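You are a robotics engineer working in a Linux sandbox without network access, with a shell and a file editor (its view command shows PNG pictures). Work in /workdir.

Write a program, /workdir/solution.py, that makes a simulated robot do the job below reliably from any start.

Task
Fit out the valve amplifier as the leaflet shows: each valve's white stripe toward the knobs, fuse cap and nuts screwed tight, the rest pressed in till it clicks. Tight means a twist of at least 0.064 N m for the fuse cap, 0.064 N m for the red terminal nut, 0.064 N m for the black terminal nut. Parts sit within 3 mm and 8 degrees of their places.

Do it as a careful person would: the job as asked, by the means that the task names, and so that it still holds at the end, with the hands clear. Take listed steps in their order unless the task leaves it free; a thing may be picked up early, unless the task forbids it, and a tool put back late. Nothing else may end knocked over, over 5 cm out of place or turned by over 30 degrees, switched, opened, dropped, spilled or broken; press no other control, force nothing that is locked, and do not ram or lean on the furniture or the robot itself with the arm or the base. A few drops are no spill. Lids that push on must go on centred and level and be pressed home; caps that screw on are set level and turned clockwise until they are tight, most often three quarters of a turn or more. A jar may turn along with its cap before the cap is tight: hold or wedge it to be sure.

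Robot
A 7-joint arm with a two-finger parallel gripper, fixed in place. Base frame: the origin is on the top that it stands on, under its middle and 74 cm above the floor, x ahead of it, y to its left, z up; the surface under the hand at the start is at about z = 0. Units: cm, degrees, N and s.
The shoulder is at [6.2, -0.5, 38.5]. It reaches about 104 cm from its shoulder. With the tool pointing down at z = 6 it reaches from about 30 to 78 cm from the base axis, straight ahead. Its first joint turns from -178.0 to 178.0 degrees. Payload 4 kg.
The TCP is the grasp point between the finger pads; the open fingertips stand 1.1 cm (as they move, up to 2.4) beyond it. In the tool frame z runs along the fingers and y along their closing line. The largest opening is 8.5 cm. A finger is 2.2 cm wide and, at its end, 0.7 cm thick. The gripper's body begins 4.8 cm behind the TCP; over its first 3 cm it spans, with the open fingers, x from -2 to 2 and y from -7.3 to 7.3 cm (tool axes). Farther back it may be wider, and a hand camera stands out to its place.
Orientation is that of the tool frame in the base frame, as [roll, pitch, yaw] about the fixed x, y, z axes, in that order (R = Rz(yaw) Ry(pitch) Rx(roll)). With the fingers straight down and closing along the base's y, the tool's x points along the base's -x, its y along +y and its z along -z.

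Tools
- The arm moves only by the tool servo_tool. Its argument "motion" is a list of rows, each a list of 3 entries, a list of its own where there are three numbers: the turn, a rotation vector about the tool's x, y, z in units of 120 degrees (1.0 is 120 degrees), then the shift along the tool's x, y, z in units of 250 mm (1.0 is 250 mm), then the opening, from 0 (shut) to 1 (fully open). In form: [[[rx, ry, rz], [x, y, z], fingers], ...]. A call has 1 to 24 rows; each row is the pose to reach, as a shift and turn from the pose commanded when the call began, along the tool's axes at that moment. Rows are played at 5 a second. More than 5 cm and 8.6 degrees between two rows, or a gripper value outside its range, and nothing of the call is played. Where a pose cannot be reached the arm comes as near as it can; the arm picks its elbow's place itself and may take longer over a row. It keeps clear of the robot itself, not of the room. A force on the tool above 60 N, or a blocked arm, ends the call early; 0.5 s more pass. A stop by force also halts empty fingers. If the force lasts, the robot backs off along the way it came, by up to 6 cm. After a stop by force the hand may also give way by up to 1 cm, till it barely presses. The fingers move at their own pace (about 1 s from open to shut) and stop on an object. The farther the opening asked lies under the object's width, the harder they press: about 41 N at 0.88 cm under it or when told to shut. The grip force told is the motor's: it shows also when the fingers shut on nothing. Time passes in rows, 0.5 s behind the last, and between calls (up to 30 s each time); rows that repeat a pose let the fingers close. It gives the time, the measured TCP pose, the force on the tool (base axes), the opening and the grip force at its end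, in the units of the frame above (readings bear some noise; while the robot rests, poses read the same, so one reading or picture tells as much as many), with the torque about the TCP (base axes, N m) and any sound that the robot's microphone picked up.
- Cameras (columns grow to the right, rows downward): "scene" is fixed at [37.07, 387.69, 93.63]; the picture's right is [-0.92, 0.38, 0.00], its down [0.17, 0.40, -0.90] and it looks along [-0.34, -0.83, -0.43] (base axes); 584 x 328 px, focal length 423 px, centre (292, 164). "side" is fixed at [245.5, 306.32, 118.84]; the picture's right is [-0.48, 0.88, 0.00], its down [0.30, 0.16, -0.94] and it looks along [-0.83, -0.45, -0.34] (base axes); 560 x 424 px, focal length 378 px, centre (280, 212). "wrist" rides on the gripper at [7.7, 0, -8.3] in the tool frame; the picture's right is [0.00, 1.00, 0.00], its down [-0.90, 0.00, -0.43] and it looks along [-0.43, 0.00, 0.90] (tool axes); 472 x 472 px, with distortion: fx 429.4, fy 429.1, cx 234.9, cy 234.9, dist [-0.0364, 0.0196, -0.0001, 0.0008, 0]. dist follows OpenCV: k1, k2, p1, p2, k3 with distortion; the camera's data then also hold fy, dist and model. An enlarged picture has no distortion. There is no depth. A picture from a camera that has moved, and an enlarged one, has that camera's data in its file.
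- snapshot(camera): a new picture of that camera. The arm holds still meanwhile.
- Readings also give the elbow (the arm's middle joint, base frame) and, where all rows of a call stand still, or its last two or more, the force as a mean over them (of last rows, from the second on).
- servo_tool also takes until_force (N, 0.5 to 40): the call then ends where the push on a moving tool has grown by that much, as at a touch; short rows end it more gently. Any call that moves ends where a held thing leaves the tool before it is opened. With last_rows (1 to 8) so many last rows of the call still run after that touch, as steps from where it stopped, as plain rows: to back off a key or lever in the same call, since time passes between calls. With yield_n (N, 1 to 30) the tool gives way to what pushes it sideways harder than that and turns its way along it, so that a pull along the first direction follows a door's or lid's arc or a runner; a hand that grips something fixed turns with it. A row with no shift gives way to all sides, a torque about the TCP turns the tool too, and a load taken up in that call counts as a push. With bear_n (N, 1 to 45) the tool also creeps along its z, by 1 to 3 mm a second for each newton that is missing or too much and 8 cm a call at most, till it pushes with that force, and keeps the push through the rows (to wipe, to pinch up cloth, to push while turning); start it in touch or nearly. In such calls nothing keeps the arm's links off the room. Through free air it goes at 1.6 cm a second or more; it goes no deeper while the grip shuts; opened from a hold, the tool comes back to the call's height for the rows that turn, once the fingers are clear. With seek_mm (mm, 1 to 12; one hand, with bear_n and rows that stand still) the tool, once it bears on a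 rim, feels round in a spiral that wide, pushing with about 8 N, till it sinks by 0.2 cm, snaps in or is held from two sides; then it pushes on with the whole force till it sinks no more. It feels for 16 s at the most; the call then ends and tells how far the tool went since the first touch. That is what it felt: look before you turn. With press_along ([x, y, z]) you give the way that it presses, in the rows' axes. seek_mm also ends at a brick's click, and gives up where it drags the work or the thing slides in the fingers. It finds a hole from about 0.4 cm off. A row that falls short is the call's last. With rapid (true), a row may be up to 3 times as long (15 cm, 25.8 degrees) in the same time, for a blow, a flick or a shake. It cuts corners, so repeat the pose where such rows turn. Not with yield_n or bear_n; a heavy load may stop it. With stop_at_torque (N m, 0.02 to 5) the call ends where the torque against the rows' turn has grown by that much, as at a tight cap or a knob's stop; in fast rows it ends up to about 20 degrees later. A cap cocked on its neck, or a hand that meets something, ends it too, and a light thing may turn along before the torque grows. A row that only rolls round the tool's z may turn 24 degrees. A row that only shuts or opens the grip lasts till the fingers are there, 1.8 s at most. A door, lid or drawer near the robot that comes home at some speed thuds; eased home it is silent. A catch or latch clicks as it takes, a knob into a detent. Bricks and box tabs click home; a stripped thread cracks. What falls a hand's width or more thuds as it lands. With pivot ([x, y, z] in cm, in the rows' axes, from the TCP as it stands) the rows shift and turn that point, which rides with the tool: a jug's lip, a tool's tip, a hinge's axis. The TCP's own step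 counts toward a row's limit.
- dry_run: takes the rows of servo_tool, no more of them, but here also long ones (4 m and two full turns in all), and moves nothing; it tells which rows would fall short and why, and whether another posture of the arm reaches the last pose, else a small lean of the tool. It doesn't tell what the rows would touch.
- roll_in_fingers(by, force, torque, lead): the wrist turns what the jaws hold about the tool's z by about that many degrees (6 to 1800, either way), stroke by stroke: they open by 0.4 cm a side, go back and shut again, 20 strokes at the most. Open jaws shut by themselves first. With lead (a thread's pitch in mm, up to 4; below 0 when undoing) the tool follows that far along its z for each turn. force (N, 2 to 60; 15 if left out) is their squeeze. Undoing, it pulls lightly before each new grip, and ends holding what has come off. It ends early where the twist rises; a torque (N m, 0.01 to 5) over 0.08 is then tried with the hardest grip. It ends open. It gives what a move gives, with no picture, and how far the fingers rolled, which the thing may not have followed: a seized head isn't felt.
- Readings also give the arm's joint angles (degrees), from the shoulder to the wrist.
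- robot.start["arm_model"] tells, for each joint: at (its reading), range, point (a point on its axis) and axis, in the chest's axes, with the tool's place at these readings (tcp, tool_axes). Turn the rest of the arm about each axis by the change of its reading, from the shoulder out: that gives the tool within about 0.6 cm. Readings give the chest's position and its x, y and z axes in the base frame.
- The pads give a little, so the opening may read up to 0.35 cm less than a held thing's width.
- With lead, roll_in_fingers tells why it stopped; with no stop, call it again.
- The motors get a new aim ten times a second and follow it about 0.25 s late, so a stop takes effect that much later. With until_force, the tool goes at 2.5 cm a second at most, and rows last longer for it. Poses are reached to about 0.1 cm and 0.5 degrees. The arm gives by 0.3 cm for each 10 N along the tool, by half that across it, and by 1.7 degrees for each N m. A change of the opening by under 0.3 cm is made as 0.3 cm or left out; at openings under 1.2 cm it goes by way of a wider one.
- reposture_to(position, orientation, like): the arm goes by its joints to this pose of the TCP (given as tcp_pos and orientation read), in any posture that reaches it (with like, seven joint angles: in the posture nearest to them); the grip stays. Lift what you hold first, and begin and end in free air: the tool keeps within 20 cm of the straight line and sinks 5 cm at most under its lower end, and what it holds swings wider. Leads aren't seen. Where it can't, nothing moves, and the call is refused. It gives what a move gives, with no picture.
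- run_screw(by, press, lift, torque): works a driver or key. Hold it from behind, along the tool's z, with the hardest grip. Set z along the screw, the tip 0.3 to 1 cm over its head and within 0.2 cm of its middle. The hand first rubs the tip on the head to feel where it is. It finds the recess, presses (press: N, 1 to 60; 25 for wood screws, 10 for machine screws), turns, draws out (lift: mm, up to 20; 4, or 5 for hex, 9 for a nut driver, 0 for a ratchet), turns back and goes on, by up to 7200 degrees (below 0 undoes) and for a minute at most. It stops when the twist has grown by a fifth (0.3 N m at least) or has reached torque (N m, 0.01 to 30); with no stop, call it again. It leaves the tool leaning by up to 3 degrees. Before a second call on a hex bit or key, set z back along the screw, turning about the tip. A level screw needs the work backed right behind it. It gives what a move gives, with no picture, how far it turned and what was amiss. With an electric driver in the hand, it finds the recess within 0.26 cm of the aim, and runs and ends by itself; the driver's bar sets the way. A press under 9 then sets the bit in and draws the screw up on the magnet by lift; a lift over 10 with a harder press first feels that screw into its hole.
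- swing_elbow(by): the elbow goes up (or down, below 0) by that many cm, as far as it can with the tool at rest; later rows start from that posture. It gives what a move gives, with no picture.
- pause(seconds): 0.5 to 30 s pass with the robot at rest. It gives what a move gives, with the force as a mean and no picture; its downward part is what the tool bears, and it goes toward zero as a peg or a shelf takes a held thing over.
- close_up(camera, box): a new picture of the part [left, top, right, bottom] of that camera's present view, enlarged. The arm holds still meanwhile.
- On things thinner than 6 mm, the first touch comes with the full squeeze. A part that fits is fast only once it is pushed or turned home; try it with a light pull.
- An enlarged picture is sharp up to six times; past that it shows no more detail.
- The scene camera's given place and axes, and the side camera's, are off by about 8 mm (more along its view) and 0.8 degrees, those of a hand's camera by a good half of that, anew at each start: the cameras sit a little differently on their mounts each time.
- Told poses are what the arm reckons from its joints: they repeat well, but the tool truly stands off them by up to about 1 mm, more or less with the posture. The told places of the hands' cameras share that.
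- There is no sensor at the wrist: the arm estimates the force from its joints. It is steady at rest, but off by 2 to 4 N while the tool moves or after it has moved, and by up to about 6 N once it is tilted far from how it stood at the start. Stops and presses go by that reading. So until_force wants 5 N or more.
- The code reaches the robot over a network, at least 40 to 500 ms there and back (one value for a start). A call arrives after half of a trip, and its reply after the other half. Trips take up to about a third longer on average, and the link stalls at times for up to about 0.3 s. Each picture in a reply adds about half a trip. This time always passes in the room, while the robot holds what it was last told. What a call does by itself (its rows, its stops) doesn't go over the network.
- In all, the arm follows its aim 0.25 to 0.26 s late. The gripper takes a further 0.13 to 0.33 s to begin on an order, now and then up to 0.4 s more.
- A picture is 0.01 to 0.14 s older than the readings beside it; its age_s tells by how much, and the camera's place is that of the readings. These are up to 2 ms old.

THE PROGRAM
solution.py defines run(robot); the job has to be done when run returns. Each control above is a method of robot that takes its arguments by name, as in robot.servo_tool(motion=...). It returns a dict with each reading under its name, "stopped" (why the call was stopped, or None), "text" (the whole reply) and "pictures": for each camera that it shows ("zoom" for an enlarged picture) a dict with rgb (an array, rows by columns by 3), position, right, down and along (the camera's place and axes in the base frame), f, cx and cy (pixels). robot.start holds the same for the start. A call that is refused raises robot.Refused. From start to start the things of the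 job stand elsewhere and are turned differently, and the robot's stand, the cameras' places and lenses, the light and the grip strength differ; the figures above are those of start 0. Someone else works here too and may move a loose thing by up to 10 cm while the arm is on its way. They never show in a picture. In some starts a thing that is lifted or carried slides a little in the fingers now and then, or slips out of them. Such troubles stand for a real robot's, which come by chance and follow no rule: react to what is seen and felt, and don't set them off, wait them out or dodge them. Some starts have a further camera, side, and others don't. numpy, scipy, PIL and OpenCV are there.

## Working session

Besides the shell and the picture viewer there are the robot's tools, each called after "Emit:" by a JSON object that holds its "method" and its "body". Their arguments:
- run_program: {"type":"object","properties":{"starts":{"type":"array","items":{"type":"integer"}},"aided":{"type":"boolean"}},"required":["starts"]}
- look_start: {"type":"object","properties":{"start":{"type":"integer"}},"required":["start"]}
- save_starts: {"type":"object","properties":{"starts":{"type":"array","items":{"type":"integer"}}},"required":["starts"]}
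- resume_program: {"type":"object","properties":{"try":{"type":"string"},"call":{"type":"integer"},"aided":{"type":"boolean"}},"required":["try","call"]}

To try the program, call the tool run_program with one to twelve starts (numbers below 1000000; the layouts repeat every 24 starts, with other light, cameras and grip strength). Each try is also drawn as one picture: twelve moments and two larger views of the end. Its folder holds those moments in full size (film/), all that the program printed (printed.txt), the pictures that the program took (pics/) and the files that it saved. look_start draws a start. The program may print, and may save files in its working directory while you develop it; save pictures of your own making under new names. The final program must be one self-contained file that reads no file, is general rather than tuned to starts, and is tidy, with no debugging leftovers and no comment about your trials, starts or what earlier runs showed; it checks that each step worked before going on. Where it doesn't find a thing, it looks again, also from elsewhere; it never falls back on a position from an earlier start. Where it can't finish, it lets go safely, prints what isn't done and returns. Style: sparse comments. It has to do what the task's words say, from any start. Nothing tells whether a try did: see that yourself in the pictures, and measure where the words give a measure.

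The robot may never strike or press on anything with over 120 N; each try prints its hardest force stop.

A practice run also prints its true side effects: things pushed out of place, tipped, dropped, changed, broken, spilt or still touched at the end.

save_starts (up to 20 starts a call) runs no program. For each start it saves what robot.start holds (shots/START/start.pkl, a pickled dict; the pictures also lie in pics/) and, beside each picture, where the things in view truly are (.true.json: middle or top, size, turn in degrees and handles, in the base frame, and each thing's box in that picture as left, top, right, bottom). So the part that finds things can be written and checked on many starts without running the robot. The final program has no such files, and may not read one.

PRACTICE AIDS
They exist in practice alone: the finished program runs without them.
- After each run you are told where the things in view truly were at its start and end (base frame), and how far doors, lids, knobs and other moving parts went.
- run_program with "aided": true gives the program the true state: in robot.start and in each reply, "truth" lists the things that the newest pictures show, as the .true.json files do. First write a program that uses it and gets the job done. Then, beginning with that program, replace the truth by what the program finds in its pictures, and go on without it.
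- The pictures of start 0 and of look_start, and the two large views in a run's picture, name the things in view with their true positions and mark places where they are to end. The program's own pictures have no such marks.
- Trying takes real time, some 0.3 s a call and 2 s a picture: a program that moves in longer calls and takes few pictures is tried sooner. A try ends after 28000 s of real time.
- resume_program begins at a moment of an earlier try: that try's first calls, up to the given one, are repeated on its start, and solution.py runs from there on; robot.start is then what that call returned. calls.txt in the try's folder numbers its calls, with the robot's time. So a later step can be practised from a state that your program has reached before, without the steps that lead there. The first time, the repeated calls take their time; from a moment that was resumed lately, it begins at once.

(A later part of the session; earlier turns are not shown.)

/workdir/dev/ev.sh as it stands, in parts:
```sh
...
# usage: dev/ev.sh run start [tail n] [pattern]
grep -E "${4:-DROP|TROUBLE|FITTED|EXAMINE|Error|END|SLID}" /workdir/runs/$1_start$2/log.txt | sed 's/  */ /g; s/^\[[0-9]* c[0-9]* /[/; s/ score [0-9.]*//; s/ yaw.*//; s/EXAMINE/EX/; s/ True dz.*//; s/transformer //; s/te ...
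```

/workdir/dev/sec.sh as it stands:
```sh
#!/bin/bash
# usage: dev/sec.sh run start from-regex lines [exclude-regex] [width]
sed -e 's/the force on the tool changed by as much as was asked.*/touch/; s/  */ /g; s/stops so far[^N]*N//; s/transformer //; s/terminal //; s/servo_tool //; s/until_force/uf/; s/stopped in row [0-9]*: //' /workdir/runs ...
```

Emit:
{"method": "run_program", "body": {"starts": [97,98,99,100,101,102,103,106,109,111], "aided": true}}

```text
start 97: the program ran to its end; ended at 4060 s after 2156 calls; force stops 0; side effects: none; picture: runs/039_start97/film.png
truly, at the start (base frame, cm): fuse middle [34.4, 42.2, 1.6], turned -90.0 degrees; transformer cover middle [53.0, -15.5, 2.9], turned -14.0 degrees; transformer cover middle [43.2, -19.8, 2.9], turned -57.0 degrees; capacitor middle [45.4, -0.3, 1.8], turned -89.0 degrees; valve shield middle [55.3, 50.8, 2.1], turned -116.0 degrees; valve shield middle [1.6, 29.9, 2.1], turned 121.0 degrees; medium valve middle [26.9, 57.0, 2.0], turned -87.0 degrees; large valve middle [21.1, 48.4, 2.0], turned -132.0 degrees; large valve middle [29.5, 48.1, 2.0], turned -1.0 degrees; leaflet middle [58.4, 19.0, 13.3], turned -90.0 degrees; amplifier chassis middle [31.0, 19.0, 5.3], turned -90.0 degrees; valve holder middle [38.0, 49.0, 0.8], turned -90.0 degrees
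truly, at the end (base frame, cm): transformer cover middle [37.2, 6.5, 8.5], turned -90.0 degrees; transformer cover middle [37.2, 31.5, 8.5], turned -90.0 degrees; capacitor middle [37.2, 23.0, 8.7], turned 21.0 degrees; capacitor middle [37.2, 15.0, 8.7], turned -104.0 degrees; fuse cap middle [24.2, 33.0, 8.3], turned 93.0 degrees; red terminal nut middle [24.2, 10.0, 7.1], turned -124.0 degrees; black terminal nut middle [24.2, 5.2, 7.1], turned 77.0 degrees; lamp lens middle [24.2, 28.2, 6.7], turned 150.0 degrees; large knob middle [24.2, 22.3, 6.7], turned 82.0 degrees; small knob middle [24.2, 16.0, 6.7], turned -69.0 degrees; small valve middle [30.6, 32.2, 10.1], turned -90.0 degrees; small valve middle [30.6, 5.8, 10.1], turned -90.0 degrees; valve shield middle [30.6, 32.2, 10.5], turned -25.0 degrees; valve shield middle [30.6, 5.8, 10.5], turned -72.0 degrees; medium valve middle [30.6, 19.0, 10.9], turned -89.0 degrees; large valve middle [30.6, 12.4, 11.8], turned -90.0 degrees

start 98: the program ran to its end; ended at 3602 s after 1706 calls; force stops 0; side effects: none; picture: runs/039_start98/film.png
truly, at the start (base frame, cm): fuse middle [50.6, 2.0, 1.6], turned -135.0 degrees; lamp lens middle [43.4, 20.8, 0.8], turned 35.0 degrees; small valve middle [32.2, 31.2, 1.4], turned -112.0 degrees; valve shield middle [72.0, -9.1, 2.1], turned -82.0 degrees; valve shield middle [31.2, 16.2, 2.1], turned -145.0 degrees; medium valve middle [50.3, 15.9, 1.8], turned 106.0 degrees; large valve middle [70.8, 6.8, 2.1], turned -162.0 degrees; large valve middle [55.7, -3.1, 6.3], turned -135.0 degrees; orange knob middle [59.0, 23.6, 0.8], turned -135.0 degrees; switch tip middle [63.2, 19.4, 0.9], turned -135.0 degrees; black knob middle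 [63.1, 27.7, 0.8], turned -135.0 degrees; valve holder middle [58.0, 4.2, 0.8], turned -135.0 degrees; black knob middle [61.2, 33.6, 0.8], turned -135.0 degrees; cap nut middle [67.3, 23.5, 0.8], turned -135.0 degrees; thumb wheel middle [68.2, 14.5, 0.4], turned -135.0 degrees; orange knob middle [67.2, 31.8, 0.8], turned -135.0 degrees
truly, at the end (base frame, cm): transformer cover middle [45.0, -7.6, 8.5], turned -135.0 degrees; transformer cover middle [27.4, -25.2, 8.5], turned -135.0 degrees; capacitor middle [39.0, -13.6, 8.7], turned 103.0 degrees; capacitor middle [33.4, -19.2, 8.7], turned -127.0 degrees; fuse cap middle [36.9, 2.7, 8.3], turned 104.0 degrees; red terminal nut middle [20.6, -13.6, 7.1], turned -87.0 degrees; black terminal nut middle [17.2, -17.0, 7.1], turned -81.0 degrees; lamp lens middle [33.5, -0.7, 6.7], turned 19.0 degrees; large knob middle [29.3, -4.9, 6.7], turned 167.0 degrees; small knob middle [24.9, -9.3, 6.7], turned 75.0 degrees; small valve middle [40.9, -2.4, 10.1], turned -135.0 degrees; small valve middle [22.2, -21.1, 10.1], turned -135.0 degrees; valve shield middle [21.8, -20.9, 12.0], turned -15.0 degrees; valve shield middle [40.9, -2.4, 10.5], turned -21.0 degrees; medium valve middle [31.5, -11.7, 10.9], turned -135.0 degrees; large valve middle [36.2, -7.1, 11.8], turned -135.0 degrees

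start 99: the program ran to its end; ended at 4374 s after 2098 calls; force stops 0; side effects: none; picture: runs/039_start99/film.png
truly, at the start (base frame, cm): fuse middle [47.1, 5.5, 1.6], turned -135.0 degrees; transformer cover middle [18.4, -33.7, 2.9], turned 142.0 degrees; capacitor middle [-2.0, -25.6, 1.8], turned -76.0 degrees; lamp lens middle [39.0, -18.0, 0.8], turned 161.0 degrees; small valve middle [59.1, -1.9, 1.4], turned 178.0 degrees; small valve middle [44.1, -13.2, 1.4], turned -31.0 degrees; valve shield middle [21.6, 14.5, 2.1], turned 44.0 degrees; valve shield middle [42.1, 20.9, 2.1], turned -162.0 degrees; medium valve middle [53.1, 19.6, 1.8], turned -75.0 degrees; large valve middle [70.5, -5.8, 2.0], turned -163.0 degrees; large valve middle [36.4, 29.8, 2.0], turned 98.0 degrees; leaflet middle [47.6, -27.8, 13.3], turned -135.0 degrees; amplifier chassis middle [28.3, -8.5, 5.3], turned -135.0 degrees; valve holder middle [54.4, 7.8, 0.8], turned -135.0 degrees
truly, at the end (base frame, cm): transformer cover middle [41.5, -4.0, 8.5], turned -135.0 degrees; transformer cover middle [23.8, -21.7, 8.5], turned 45.0 degrees; capacitor middle [29.8, -15.7, 8.7], turned 0.0 degrees; capacitor middle [35.5, -10.1, 8.7], turned 1.0 degrees; fuse cap middle [33.4, 6.2, 8.3], turned 16.0 degrees; red terminal nut middle [17.1, -10.0, 7.1], turned -24.0 degrees; black terminal nut middle [13.7, -13.4, 7.1], turned 101.0 degrees; lamp lens middle [30.0, 2.8, 6.7], turned 177.0 degrees; large knob middle [25.8, -1.3, 6.7], turned 136.0 degrees; small knob middle [21.4, -5.8, 6.7], turned 22.0 degrees; small valve middle [18.7, -17.5, 10.1], turned -134.0 degrees; small valve middle [37.3, 1.1, 10.1], turned -135.0 degrees; valve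 shield middle [18.7, -17.5, 10.5], turned 133.0 degrees; valve shield middle [37.3, 1.1, 10.5], turned -15.0 degrees; medium valve middle [28.0, -8.2, 10.9], turned -136.0 degrees; large valve middle [32.7, -3.5, 11.8], turned -135.0 degrees

start 100: the program ran to its end; ended at 1975 s after 812 calls; force stops 0; side effects: none; picture: runs/039_start100/film.png
truly, at the start (base frame, cm): fuse middle [34.4, 37.2, 1.6], turned -90.0 degrees; lamp lens middle [48.9, 51.6, 0.8], turned 109.0 degrees; small valve middle [53.0, 40.4, 1.4], turned 28.0 degrees; valve shield middle [24.7, 38.4, 2.1], turned -180.0 degrees; valve shield middle [16.2, 14.5, 2.1], turned -86.0 degrees; medium valve middle [8.6, 38.4, 1.8], turned 2.0 degrees; large valve middle [29.3, 50.0, 2.0], turned -177.0 degrees; large valve middle [52.3, 59.2, 2.0], turned -119.0 degrees; leaflet middle [58.4, 14.0, 13.3], turned -90.0 degrees; amplifier chassis middle [31.0, 14.0, 5.3], turned -90.0 degrees; valve holder middle [38.0, 44.0, 0.8], turned -90.0 degrees
truly, at the end (base frame, cm): fuse middle [34.3, 37.2, 1.6], turned -125.0 degrees; transformer cover middle [37.2, 1.5, 8.5], turned 90.0 degrees; transformer cover middle [37.2, 26.5, 8.5], turned -90.0 degrees; capacitor middle [37.2, 18.0, 8.7], turned 31.0 degrees; capacitor middle [37.2, 10.0, 8.7], turned 29.0 degrees; red terminal nut middle [25.2, -6.6, 0.9], turned 57.0 degrees; black terminal nut middle [44.4, 0.6, 0.9], turned -60.0 degrees; small knob middle [34.5, -7.6, 0.9], turned 100.0 degrees; small valve middle [21.2, 47.6, 1.4], turned -100.0 degrees; valve shield middle [24.7, 38.4, 2.1], turned -180.0 degrees; valve shield middle [16.2, 14.5, 2.1], turned -86.0 degrees; medium valve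 middle [8.6, 38.4, 1.8], turned 2.0 degrees; large valve middle [29.3, 50.0, 2.0], turned -177.0 degrees; large valve middle [52.3, 59.2, 2.1], turned -118.0 degrees; amplifier chassis middle [31.0, 14.0, 5.3], turned -90.0 degrees; leaflet middle [58.4, 14.0, 13.3], turned -90.0 degrees
Not done: fuse, fuse cap, red terminal nut, black terminal nut, lamp lens, large knob, small knob, small valve, small valve, valve shield, valve shield, medium valve, large valve, large valve

start 101: the program ran to its end; ended at 4432 s after 2196 calls; force stops 0; side effects: none; picture: runs/039_start101/film.png
truly, at the start (base frame, cm): fuse middle [34.4, 37.2, 1.6], turned -90.0 degrees; transformer cover middle [22.2, -18.7, 2.9], turned -5.0 degrees; transformer cover middle [49.4, -15.0, 2.9], turned -82.0 degrees; lamp lens middle [48.8, 38.1, 0.8], turned -103.0 degrees; small valve middle [57.2, 42.1, 1.4], turned -133.0 degrees; small valve middle [45.9, 56.1, 1.4], turned -104.0 degrees; valve shield middle [11.4, 27.5, 2.1], turned -157.0 degrees; valve shield middle [25.3, 40.6, 2.1], turned 173.0 degrees; medium valve middle [4.6, 53.7, 1.8], turned 8.0 degrees; large valve middle [46.6, 44.6, 2.0], turned 5.0 degrees; large valve middle [41.6, 37.2, 6.3], turned -90.0 degrees; leaflet middle [58.4, 14.0, 13.3], turned -90.0 degrees; valve holder middle [38.0, 44.0, 0.8], turned -90.0 degrees; amplifier chassis middle [31.0, 14.0, 5.3], turned -90.0 degrees; thumb wheel middle [49.5, 57.5, 0.4], turned -109.0 degrees
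truly, at the end (base frame, cm): transformer cover middle [37.2, 1.5, 8.5], turned 90.0 degrees; transformer cover middle [37.2, 26.5, 8.5], turned -90.0 degrees; capacitor middle [37.2, 18.0, 8.7], turned 43.0 degrees; capacitor middle [37.2, 10.0, 8.7], turned -124.0 degrees; fuse cap middle [24.2, 28.0, 8.3], turned -153.0 degrees; red terminal nut middle [24.2, 5.0, 7.1], turned -65.0 degrees; black terminal nut middle [24.2, 0.2, 7.1], turned 61.0 degrees; lamp lens middle [24.2, 23.2, 6.7], turned 0.0 degrees; large knob middle [24.2, 17.3, 6.7], turned 25.0 degrees; small knob middle [24.2, 11.0, 6.7], turned -68.0 degrees; small valve middle [30.6, 27.2, 10.1], turned -90.0 degrees; small valve middle [30.6, 0.8, 10.1], turned -90.0 degrees; valve shield middle [30.6, 0.8, 10.5], turned -75.0 degrees; valve shield middle [30.6, 27.2, 10.5], turned 165.0 degrees; medium valve middle [30.6, 14.0, 10.9], turned -90.0 degrees; large valve middle [30.6, 20.6, 11.8], turned -90.0 degrees

start 102: the program ran to its end; ended at 3603 s after 1942 calls; force stops 0; side effects: none; picture: runs/039_start102/film.png
truly, at the start (base frame, cm): fuse middle [50.6, 2.0, 1.6], turned -135.0 degrees; transformer cover middle [25.2, -48.2, 2.9], turned -126.0 degrees; lamp lens middle [66.1, -1.9, 0.8], turned -171.0 degrees; valve shield middle [47.6, 15.9, 2.1], turned -68.0 degrees; valve shield middle [41.3, 29.9, 2.1], turned 73.0 degrees; medium valve middle [75.9, 6.5, 1.8], turned 166.0 degrees; large valve middle [66.2, 13.0, 2.0], turned -141.0 degrees; large valve middle [32.9, 16.5, 2.0], turned 40.0 degrees; orange knob middle [59.0, 23.6, 0.8], turned -135.0 degrees; switch tip middle [63.2, 19.4, 0.9], turned -135.0 degrees; black knob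 middle [63.1, 27.7, 0.8], turned -135.0 degrees; valve holder middle [58.0, 4.2, 0.8], turned -135.0 degrees; cap nut middle [67.3, 23.5, 0.8], turned -135.0 degrees; black knob middle [61.2, 33.6, 0.8], turned -135.0 degrees; thumb wheel middle [68.3, 14.5, 0.4], turned -135.0 degrees; orange knob middle [67.2, 31.8, 0.8], turned -135.0 degrees
truly, at the end (base frame, cm): transformer cover middle [45.0, -7.6, 8.5], turned -135.0 degrees; transformer cover middle [27.4, -25.2, 8.5], turned -135.0 degrees; capacitor middle [39.0, -13.6, 8.7], turned 7.0 degrees; capacitor middle [33.4, -19.2, 8.7], turned 74.0 degrees; fuse cap middle [36.9, 2.7, 8.3], turned 167.0 degrees; red terminal nut middle [20.6, -13.6, 7.1], turned 25.0 degrees; black terminal nut middle [17.2, -17.0, 7.1], turned 77.0 degrees; lamp lens middle [33.5, -0.7, 6.7], turned 54.0 degrees; large knob middle [29.3, -4.9, 6.7], turned 120.0 degrees; small knob middle [24.9, -9.3, 6.7], turned 128.0 degrees; small valve middle [40.9, -2.4, 10.1], turned -135.0 degrees; small valve middle [22.2, -21.1, 10.1], turned -135.0 degrees; valve shield middle [40.9, -2.4, 10.5], turned 105.0 degrees; valve shield middle [22.2, -21.1, 10.5], turned -16.0 degrees; medium valve middle [31.5, -11.7, 10.9], turned -135.0 degrees; large valve middle [36.2, -7.1, 11.8], turned -135.0 degrees

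start 103: the program ran to its end; ended at 4251 s after 1924 calls; force stops 0; side effects: none; picture: runs/039_start103/film.png
truly, at the start (base frame, cm): transformer cover middle [22.2, -35.9, 2.9], turned -121.0 degrees; transformer cover middle [12.4, -45.6, 2.9], turned -33.0 degrees; capacitor middle [13.6, -27.5, 1.8], turned 1.0 degrees; capacitor middle [0.2, -29.5, 1.8], turned 16.0 degrees; large knob middle [1.3, -37.7, 0.9], turned 137.0 degrees; small valve middle [50.9, -11.1, 1.4], turned 144.0 degrees; small valve middle [74.4, -11.3, 1.4], turned -153.0 degrees; valve shield middle [48.9, 22.9, 2.1], turned 52.0 degrees; valve shield middle [25.8, 13.7, 2.1], turned -163.0 degrees; medium valve middle [66.3, 12.9, 1.8], turned -150.0 degrees; large valve middle [38.3, 28.0, 2.0], turned 172.0 degrees; large valve middle [64.3, -4.2, 2.0], turned 138.0 degrees; leaflet middle [51.2, -31.4, 13.3], turned -135.0 degrees; amplifier chassis middle [31.8, -12.0, 5.3], turned -135.0 degrees; valve holder middle [57.0, 4.8, 0.8], turned -134.0 degrees
truly, at the end (base frame, cm): transformer cover middle [45.0, -7.6, 8.6], turned -134.0 degrees; transformer cover middle [27.4, -25.3, 8.5], turned -135.0 degrees; capacitor middle [33.4, -19.2, 8.7], turned 136.0 degrees; capacitor middle [39.0, -13.6, 8.7], turned -43.0 degrees; fuse cap middle [36.9, 2.7, 8.3], turned -84.0 degrees; red terminal nut middle [20.7, -13.6, 7.1], turned 152.0 degrees; black terminal nut middle [17.3, -17.0, 7.1], turned -62.0 degrees; lamp lens middle [33.5, -0.7, 6.7], turned 126.0 degrees; large knob middle [29.3, -4.9, 6.7], turned -93.0 degrees; small knob middle [24.9, -9.4, 6.7], turned -14.0 degrees; small valve middle [40.9, -2.4, 10.1], turned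 -135.0 degrees; small valve middle [22.2, -21.1, 10.1], turned -135.0 degrees; valve shield middle [40.9, -2.4, 10.5], turned -14.0 degrees; valve shield middle [22.2, -21.1, 10.5], turned -16.0 degrees; medium valve middle [31.5, -11.8, 10.9], turned -135.0 degrees; large valve middle [36.2, -7.1, 11.8], turned -134.0 degrees

start 106: the program ran to its end; ended at 4433 s after 2535 calls; force stops 0; side effects: none; picture: runs/039_start106/film.png
truly, at the start (base frame, cm): fuse middle [29.4, 42.2, 1.6], turned -90.0 degrees; transformer cover middle [51.8, -10.2, 2.9], turned 162.0 degrees; lamp lens middle [22.8, 52.5, 0.8], turned -178.0 degrees; small valve middle [23.0, 41.9, 1.4], turned -29.0 degrees; valve shield middle [13.2, 44.0, 2.1], turned -115.0 degrees; valve shield middle [47.5, 49.9, 2.1], turned 40.0 degrees; medium valve middle [49.6, 60.3, 1.8], turned 79.0 degrees; large valve middle [6.3, 61.3, 2.0], turned 144.0 degrees; large valve middle [39.7, 33.6, 2.0], turned -3.0 degrees; valve holder middle [33.0, 49.0, 0.8], turned -90.0 degrees; amplifier chassis middle [26.0, 19.0, 5.3], turned -90.0 degrees; switch tip middle [26.0, 63.4, 0.9], turned -90.0 degrees; leaflet middle [53.4, 19.0, 13.3], turned -90.0 degrees; thumb wheel middle [33.0, 63.5, 0.4], turned -90.0 degrees
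truly, at the end (base frame, cm): transformer cover middle [32.2, 31.5, 8.5], turned 90.0 degrees; transformer cover middle [32.2, 6.5, 8.5], turned -90.0 degrees; capacitor middle [32.2, 23.0, 8.7], turned -74.0 degrees; capacitor middle [32.2, 15.0, 8.7], turned -106.0 degrees; fuse cap middle [19.2, 33.0, 8.3], turned 47.0 degrees; red terminal nut middle [19.2, 10.0, 7.1], turned -85.0 degrees; black terminal nut middle [19.2, 5.2, 7.1], turned -133.0 degrees; lamp lens middle [19.2, 28.2, 6.7], turned -149.0 degrees; large knob middle [19.2, 22.3, 6.7], turned 41.0 degrees; small knob middle [19.2, 16.0, 6.7], turned -107.0 degrees; small valve middle [25.6, 32.2, 10.1], turned -90.0 degrees; small valve middle [25.6, 5.8, 10.1], turned -90.0 degrees; valve shield middle [25.6, 32.2, 10.5], turned -13.0 degrees; valve shield middle [25.6, 5.8, 10.5], turned 29.0 degrees; medium valve middle [25.6, 19.0, 10.9], turned -90.0 degrees; large valve middle [25.6, 25.6, 11.8], turned -90.0 degrees

start 109: the program ran to its end; ended at 4906 s after 2509 calls; force stops 0; side effects: none; picture: runs/039_start109/film.png
truly, at the start (base frame, cm): fuse middle [34.4, 42.2, 1.6], turned -90.0 degrees; transformer cover middle [35.4, -14.9, 2.9], turned 71.0 degrees; capacitor middle [46.9, -17.3, 1.8], turned 130.0 degrees; capacitor middle [41.2, -3.3, 1.8], turned -154.0 degrees; lamp lens middle [28.0, 41.1, 0.8], turned 131.0 degrees; small valve middle [40.4, 59.9, 1.4], turned -92.0 degrees; small valve middle [52.7, 62.6, 1.4], turned -86.0 degrees; valve shield middle [11.7, 32.1, 2.1], turned -165.0 degrees; valve shield middle [6.9, 53.1, 2.1], turned -167.0 degrees; medium valve middle [24.3, 49.1, 1.8], turned 43.0 degrees; large valve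 middle [50.5, 43.8, 2.0], turned 96.0 degrees; large valve middle [51.2, 51.4, 2.0], turned 101.0 degrees; orange knob middle [25.0, 63.4, 0.8], turned -90.0 degrees; black knob middle [19.5, 72.0, 0.8], turned -90.0 degrees; black knob middle [25.0, 69.2, 0.8], turned -90.0 degrees; valve holder middle [38.0, 49.0, 0.8], turned -90.0 degrees
truly, at the end (base frame, cm): transformer cover middle [37.2, 6.5, 8.5], turned -90.0 degrees; transformer cover middle [37.2, 31.5, 8.5], turned 90.0 degrees; capacitor middle [37.2, 15.0, 8.7], turned 54.0 degrees; capacitor middle [37.2, 23.0, 8.7], turned -44.0 degrees; fuse cap middle [24.2, 33.0, 8.3], turned -74.0 degrees; red terminal nut middle [24.2, 10.0, 7.1], turned -165.0 degrees; black terminal nut middle [24.2, 5.2, 7.1], turned -95.0 degrees; lamp lens middle [24.2, 28.2, 6.7], turned 73.0 degrees; large knob middle [24.2, 22.3, 6.7], turned -78.0 degrees; small knob middle [24.2, 16.0, 6.7], turned 72.0 degrees; small valve middle [30.6, 32.2, 10.1], turned -90.0 degrees; small valve middle [30.6, 5.8, 10.1], turned -90.0 degrees; valve shield middle [30.6, 5.8, 10.5], turned 173.0 degrees; valve shield middle [30.6, 32.2, 10.5], turned 16.0 degrees; medium valve middle [30.6, 19.0, 10.9], turned -90.0 degrees; large valve middle [30.6, 12.4, 11.8], turned -90.0 degrees

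start 111: the program ran to its end; ended at 3503 s after 1697 calls; force stops 0; side effects: none; picture: runs/039_start111/film.png
truly, at the start (base frame, cm): fuse middle [50.6, 2.0, 1.6], turned -135.0 degrees; transformer cover middle [10.7, -45.4, 2.9], turned -136.0 degrees; small valve middle [44.8, 14.6, 4.2], turned -150.0 degrees; small valve middle [47.7, 8.4, 1.4], turned -65.0 degrees; valve shield middle [51.0, 30.4, 2.1], turned 74.0 degrees; valve shield middle [31.0, 15.6, 2.1], turned 45.0 degrees; medium valve middle [72.9, 7.5, 1.8], turned -131.0 degrees; large valve middle [64.8, -6.3, 2.0], turned 174.0 degrees; large valve middle [70.7, -1.5, 2.0], turned -176.0 degrees; leaflet middle [49.4, -30.3, 13.3], turned -133.0 degrees; amplifier chassis middle [31.8, -12.0, 5.3], turned -135.0 degrees; valve holder middle [58.0, 4.2, 0.8], turned -135.0 degrees
truly, at the end (base frame, cm): transformer cover middle [45.0, -7.6, 8.5], turned 45.0 degrees; transformer cover middle [27.4, -25.3, 8.5], turned -135.0 degrees; capacitor middle [33.4, -19.2, 8.7], turned -150.0 degrees; capacitor middle [39.0, -13.6, 8.7], turned 29.0 degrees; fuse cap middle [36.9, 2.7, 8.3], turned -113.0 degrees; red terminal nut middle [20.6, -13.6, 7.1], turned 144.0 degrees; black terminal nut middle [17.3, -17.0, 7.1], turned -120.0 degrees; lamp lens middle [33.5, -0.7, 6.7], turned 86.0 degrees; large knob middle [29.3, -4.9, 6.7], turned -47.0 degrees; small knob middle [24.9, -9.3, 6.7], turned -75.0 degrees; small valve middle [22.2, -21.1, 10.1], turned -135.0 degrees; small valve middle [40.9, -2.4, 10.1], turned -135.0 degrees; valve shield middle [40.9, -2.4, 10.5], turned 90.0 degrees; valve shield middle [22.2, -21.1, 10.5], turned 75.0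 degrees; medium valve middle [31.5, -11.7, 10.9], turned -135.0 degrees; large valve middle [36.2, -7.1, 11.8], turned -135.0 degrees
```

```bash
cd /workdir; for s in 97 98 99 100 101 102 103 106 109 111; do echo "$s: $(grep TROUBLE runs/039_start$s/log.txt | sed 's/.*p\([0-9]*\)\] TROUBLE/\1/; s/; the commanded.*//; s/ the / /; s/terminal //; s/transformer //' | cut -c1-60 | tr '\n' ';')"; done; dev/sec.sh 039 98 'STEP valve shield (13.2' 40 'refit|stripe|amp shift|mouth|plan' 170
```

```text
97: 49 no free way there;84 no free way there;181 no free way there;188 amplifier isn't where it was;254 no free way there;262 no free way there;270 no free way there;
98: 30 no free way there;56 capacitor slipped out;92 no free way there;98 no free way there;111 no free way there;124 no free way there;
99: 29 cover has moved;97 no free way there;117 large knob slipped out;219 valve shield slipped out;
100: 36 cover has moved;55 no free way there;68 no free way there;72 no free way there;74 no free way there;76 no free way there;92 fuse slipped out;117 grip on the fuse failed;120 grip on the fuse failed;128 no way to grip fuse;137 grip on the fuse failed;145 no way to grip fuse;154 grip on the fuse failed;157 grip on the fuse failed;165 grip on the fuse failed;172 grip on the fuse failed;179 grip on the fuse failed;186 grip on the fuse failed;
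101: 38 cover slipped out;50 cover doesn't go in;66 no free way there;74 no free way there;78 capacitor has moved;121 no free way there;144 fuse cap isn't tight;172 no free way there;221 valve shield slipped out;
102: 81 no free way there;115 no free way there;121 no free way there;127 no free way there;133 no free way there;139 no free way there;145 no free way there;151 no free way there;157 no free way there;200 no free way there;
103: 30 no free way there;64 no free way there;69 no free way there;101 no free way there;128 large knob slipped out;177 no free way there;193 no free way there;198 no free way there;
106: 37 no free way there;42 cover has moved;75 no free way there;104 no free way there;110 no free way there;123 no free way there;129 no free way there;135 no free way there;141 no free way there;161 no free way there;167 no free way there;180 no free way there;186 no free way there;192 no free way there;198 no free way there;204 no free way there;246 no free way there;320 no free way there;327 no free way there;
109: 37 no free way there;87 no free way there;99 no free way there;103 red nut has moved;117 no free way there;169 no free way there;182 no free way there;200 no free way there;207 no free way there;215 no free way there;222 no free way there;230 no free way there;237 no free way there;244 no free way there;251 no free way there;288 no free way there;293 no free way there;298 valve shield slipped out;
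111: 36 cover has moved;
[c1405 p183] STEP valve shield (13.2, -0.4)
[c1410 p185] EXAMINE valve shield [72.06 -9.04 2.05] score 1.03 err [ 0.06 0.06 -0.05] tilt 90.0 90 yaw 6.7 -82.0 False
[c1423 p187] took w 4.07 4.1
[c1436 p188] inhand SLID [ 0.77 1.35 -0.2 ] 0.39 0.23 300 err [ 0.01 -0.01 -0.03] tilt 0.1 0 yaw -14.8 -15.0
[c1440 p189] inhand [0.02 0.08 0.01] 0.43 0.43 300 err [ 0.65 -0.24 -0.43] tilt 0.3 1 yaw -14.7 -15.0
[c1444 p190] {'uf': 7} [22.28, -21.07, 14.84] F [3.1, -0.5, 2.5] w 4.07 heard: pop touch
[c1445 p191] inhand [-0. 2.47 -0.06] 0.27 0.23 300 err [ 0.67 -0.21 -0.41] tilt 0.8 0 yaw -14.9 -15.0
[c1446 p191] {'bear_n': 10} [22.32, -21.06, 14.83] F [2.1, 0.7, 2.2] w 4.07 the tool went since the first touch: [0.03, -0.01, 0.0] heard: snap it sank and bears again, o
[c1446 p191] felt in [ 0.22 -0.07 1.06] F [2.1 0.7 2.2] popsnap
[c1449 p192] FITTED valve shield True dz 0.0 err [ 0.47 -0.15 -1.48] tilt 0.0 0 yaw -135.1 -15.0
[c1449 p192] STEP medium valve (0.0, -0.4)
[c1455 p194] EXAMINE medium valve [50.11 16.04 1.84] score 0.94 err [ 0.03 0.04 -0. ] tilt 88.0 88 yaw 16.6 106.0 False
[c1468 p196] took w 3.66 3.74
[c1487 p197] inhand [-0.03 0.07 0.03] 0.43 0.42 339 err [-0.01 0.02 0.16] tilt 0.3 1 yaw 125.9 -144.0
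[c1491 p197] {'uf': 6} [45.24, 22.37, 7.21] F [0.8, -0.8, 3.1] w 3.66 touch
[c1493 p197] STEP medium valve (0.0, -0.4)
[c1500 p200] EXAMINE medium valve [44.61 23.35 5.14] score 0.96 err [-0.09 0. 0.02] tilt 0.0 0 yaw -143.4 -144.0 True
[c1513 p202] took w 3.59 3.74
[c1533 p203] inhand SLID [-0.05 0.22 0.47] 0.46 0.29 343 err [ 0.07 -0.01 0.4 ] tilt 0.2 0 yaw -135.1 -135.0
[c1538 p204] inhand [ 0. -0.07 -0. ] 0.47 0.47 343 err [-0.03 -0.01 -0.02] tilt 0.4 0 yaw -135.1 -135.0
[c1542 p205] felt in [ 0.04 -0.01 0.02] F [-0.8 -0.3 4.6] 
[c1543 p205] press medium valve 13.73 7.0 
[c1544 p205] press medium valve 13.72 13.6 
[c1545 p205] press medium valve 13.7 19.9 
[c1546 p205] {} [31.57, -11.71, 13.56] F [-3.9, 1.0, 22.5] w 3.59 heard: snap
[c1546 p205] press medium valve 13.58 22.5 snap
[c1550 p206] FITTED medium valve True dz 0.0 err [ 0.11 -0.02 0.07] tilt 0.0 0 yaw -135.1 -135.0
[c1550 p206] STEP large valve (-6.6, -0.4)
[c1555 p208] EXAMINE large valve [70.89 6.82 2.13] score 0.87 err [0.08 0.07 0.03] tilt 86.2 85 yaw 108.0 -162.0 False
[c1570 p210] took w 3.4 3.3
[c1587 p211] inhand [-0.06 -1.42 -0. ] 0.17 0.14 383 err [-0.15 0.12 -0.06] tilt 0.8 3 yaw -18.3 76.0
[c1591 p211] {'uf': 6} [43.49, 23.58, 3.09] F [-0.8, 0.9, -1.5] w 3.37 touch
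[c1593 p211] STEP large valve (-6.6, -0.4)
[c1606 p216] EXAMINE large valve [44.61 23.28 5.82] score 1.1 err [ 0.04 0.1 -0.08] tilt 0.0 0 yaw 75.8 76.0 True
[c1622 p218] took w 4.25 4.44
[c1634 p219] inhand [0. 0. 0.] 0.49 0.49 355 err [ 0.11 0.03 -0.04] tilt 0.1 0 yaw -135.1 -135.0
[c1638 p220] {'uf': 7} [36.19, -7.07, 14.23] F [-1.1, 0.2, 0.8] w 4.25 touch
[c1638 p220] felt in [-0. -0.01 -0.01] F [-1.1 0.2 0.8] 
[c1639 p220] press large valve 14.23 6.6 
[c1640 p220] press large valve 14.22 12.5 
```

```bash
cd /workdir && dev/sec.sh 039 100 'STEP fuse' 26 'stripe|amp shift|mouth' 150
```

```text
[c476 p88] STEP fuse (-14, -6.8)
[c481 p90] refit fuse 0.5 share 0.9 err [-0.06 0.03 -0.03] tilt 0.0 0 yaw -90.0 -90.0
[c481 p90] refit fuse 0.15 share 0.89 err [-0.07 0.03 -0.01] tilt 0.0 0 yaw -90.0 -90.0
[c481 p90] EXAMINE fuse [34.39 37.22 1.6 ] score 1 err [-0.07 0.03 -0.01] tilt 0.0 0 yaw -90.0 -90.0 False
[c481 p90] plan 2.1 goal [24.17 28.03 5.83] 0 hold [-0. 0. 4.81] lean 0/0 open 2.2 2.2
[c486 p91] refit fuse 0.2 share 0.99 err [-0.07 0.01 -0.01] tilt 0.0 0 yaw -90.0 -90.0
[c495 p92] took w 0.56 0.6
[c496 p92] {} [34.33, 37.2, 18.3] F [-1.6, -1.5, 0.9] w 0.0 the held thing left the tool; the commanded pose is now the measured one
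[c496 p92] TROUBLE the fuse slipped out
[c537 p111] STEP fuse (-14, -6.8)
[c544 p113] refit fuse 0.5 share 0.17 err [15.08 27.62 -1.28] tilt 90.2 0 yaw 175.3 -125.0
[c544 p113] refit fuse 0.15 share 0.17 err [15.05 27.6 -1.3 ] tilt 90.0 0 yaw -98.6 -125.0
[c544 p113] EXAMINE fuse [49.49 64.83 0.3 ] NONE
[c550 p116] refit fuse 0.5 share 0.5 err [18.55 29.37 -0.54] tilt 87.8 0 yaw -162.3 -125.0
[c550 p116] EXAMINE fuse [52.97 66.68 0.3 ] score 0.93 err [18.55 29.37 -0.54] tilt 87.8 0 yaw -162.3 -125.0 False
[c550 p116] plan 14.3 goal [24.17 28.03 5.83] 0 hold [-2.06 0. 3.96] lean 44/44 open 1.2 2.2
[c554 p117] refit fuse 0.2 share 0.47 err [18.58 29.3 -0.54] tilt 87.8 0 yaw -162.7 -125.0
[c562 p117] TROUBLE the grip on the fuse failed
[c563 p117] {} [50.48, 66.22, 10.18] F [1.7, -1.6, 0.8] w 0.0 the held thing left the tool; the commanded pose is now the measured one
[c563 p117] STEP fuse (-14, -6.8)
[c568 p119] refit fuse 0.5 share 0.44 err [17.22 28.4 -0.56] tilt 90.1 0 yaw -164.4 -125.0
[c568 p119] EXAMINE fuse [52.88 66.5 1.06] score 0.69 err [17.22 28.4 -0.56] tilt 90.1 0 yaw -164.4 -125.0 False
[c568 p119] plan 30.8 goal [16.57 58.02 0.3 ] 90 hold [2.34 0. 1.83] lean 46/45 open 2.2 2.2
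[c572 p120] refit fuse 0.2 share 0.43 err [17.2 28.31 -0.56] tilt 90.1 0 yaw -164.2 -125.0
[c580 p120] TROUBLE the grip on the fuse failed
[c581 p120] {} [51.53, 66.13, 9.39] F [-1.8, -2.9, 0.3] w 0.0 the held thing left the tool; the commanded pose is now the measured one
```

```bash
cd /workdir && wc src/*.py && ls dev
```

```text
    29     97    753 src/00_head.py
   233   1187   9202 src/10_geom.py
    72    563   3635 src/20_model.py
   141   1060   7908 src/22_kinds.py
   171   1042   8444 src/30_view.py
   316   1957  16346 src/40_arm.py
   191   1202   9389 src/50_world.py
   174   1160   8969 src/60_find.py
   172   1247   9292 src/62_look.py
    59    400   3172 src/64_grip.py
   164   1348   9372 src/65_plan.py
   273   1414  11521 src/70_handle.py
   169    681   6181 src/80_job.py
  2164  13358 104184 total
ba.pkl
base0.py
build.sh
cal.pkl
collect.py
dbg.py
drop.py
ed.py
ev.sh
ex.py
kin0.py
lg.sh
meas.py
mont.py
off.py
ortho.py
sec.sh
shade.py
survey0.py
tdet.py
timp.py
tplan.py
truepose.pkl
wmap.py
```

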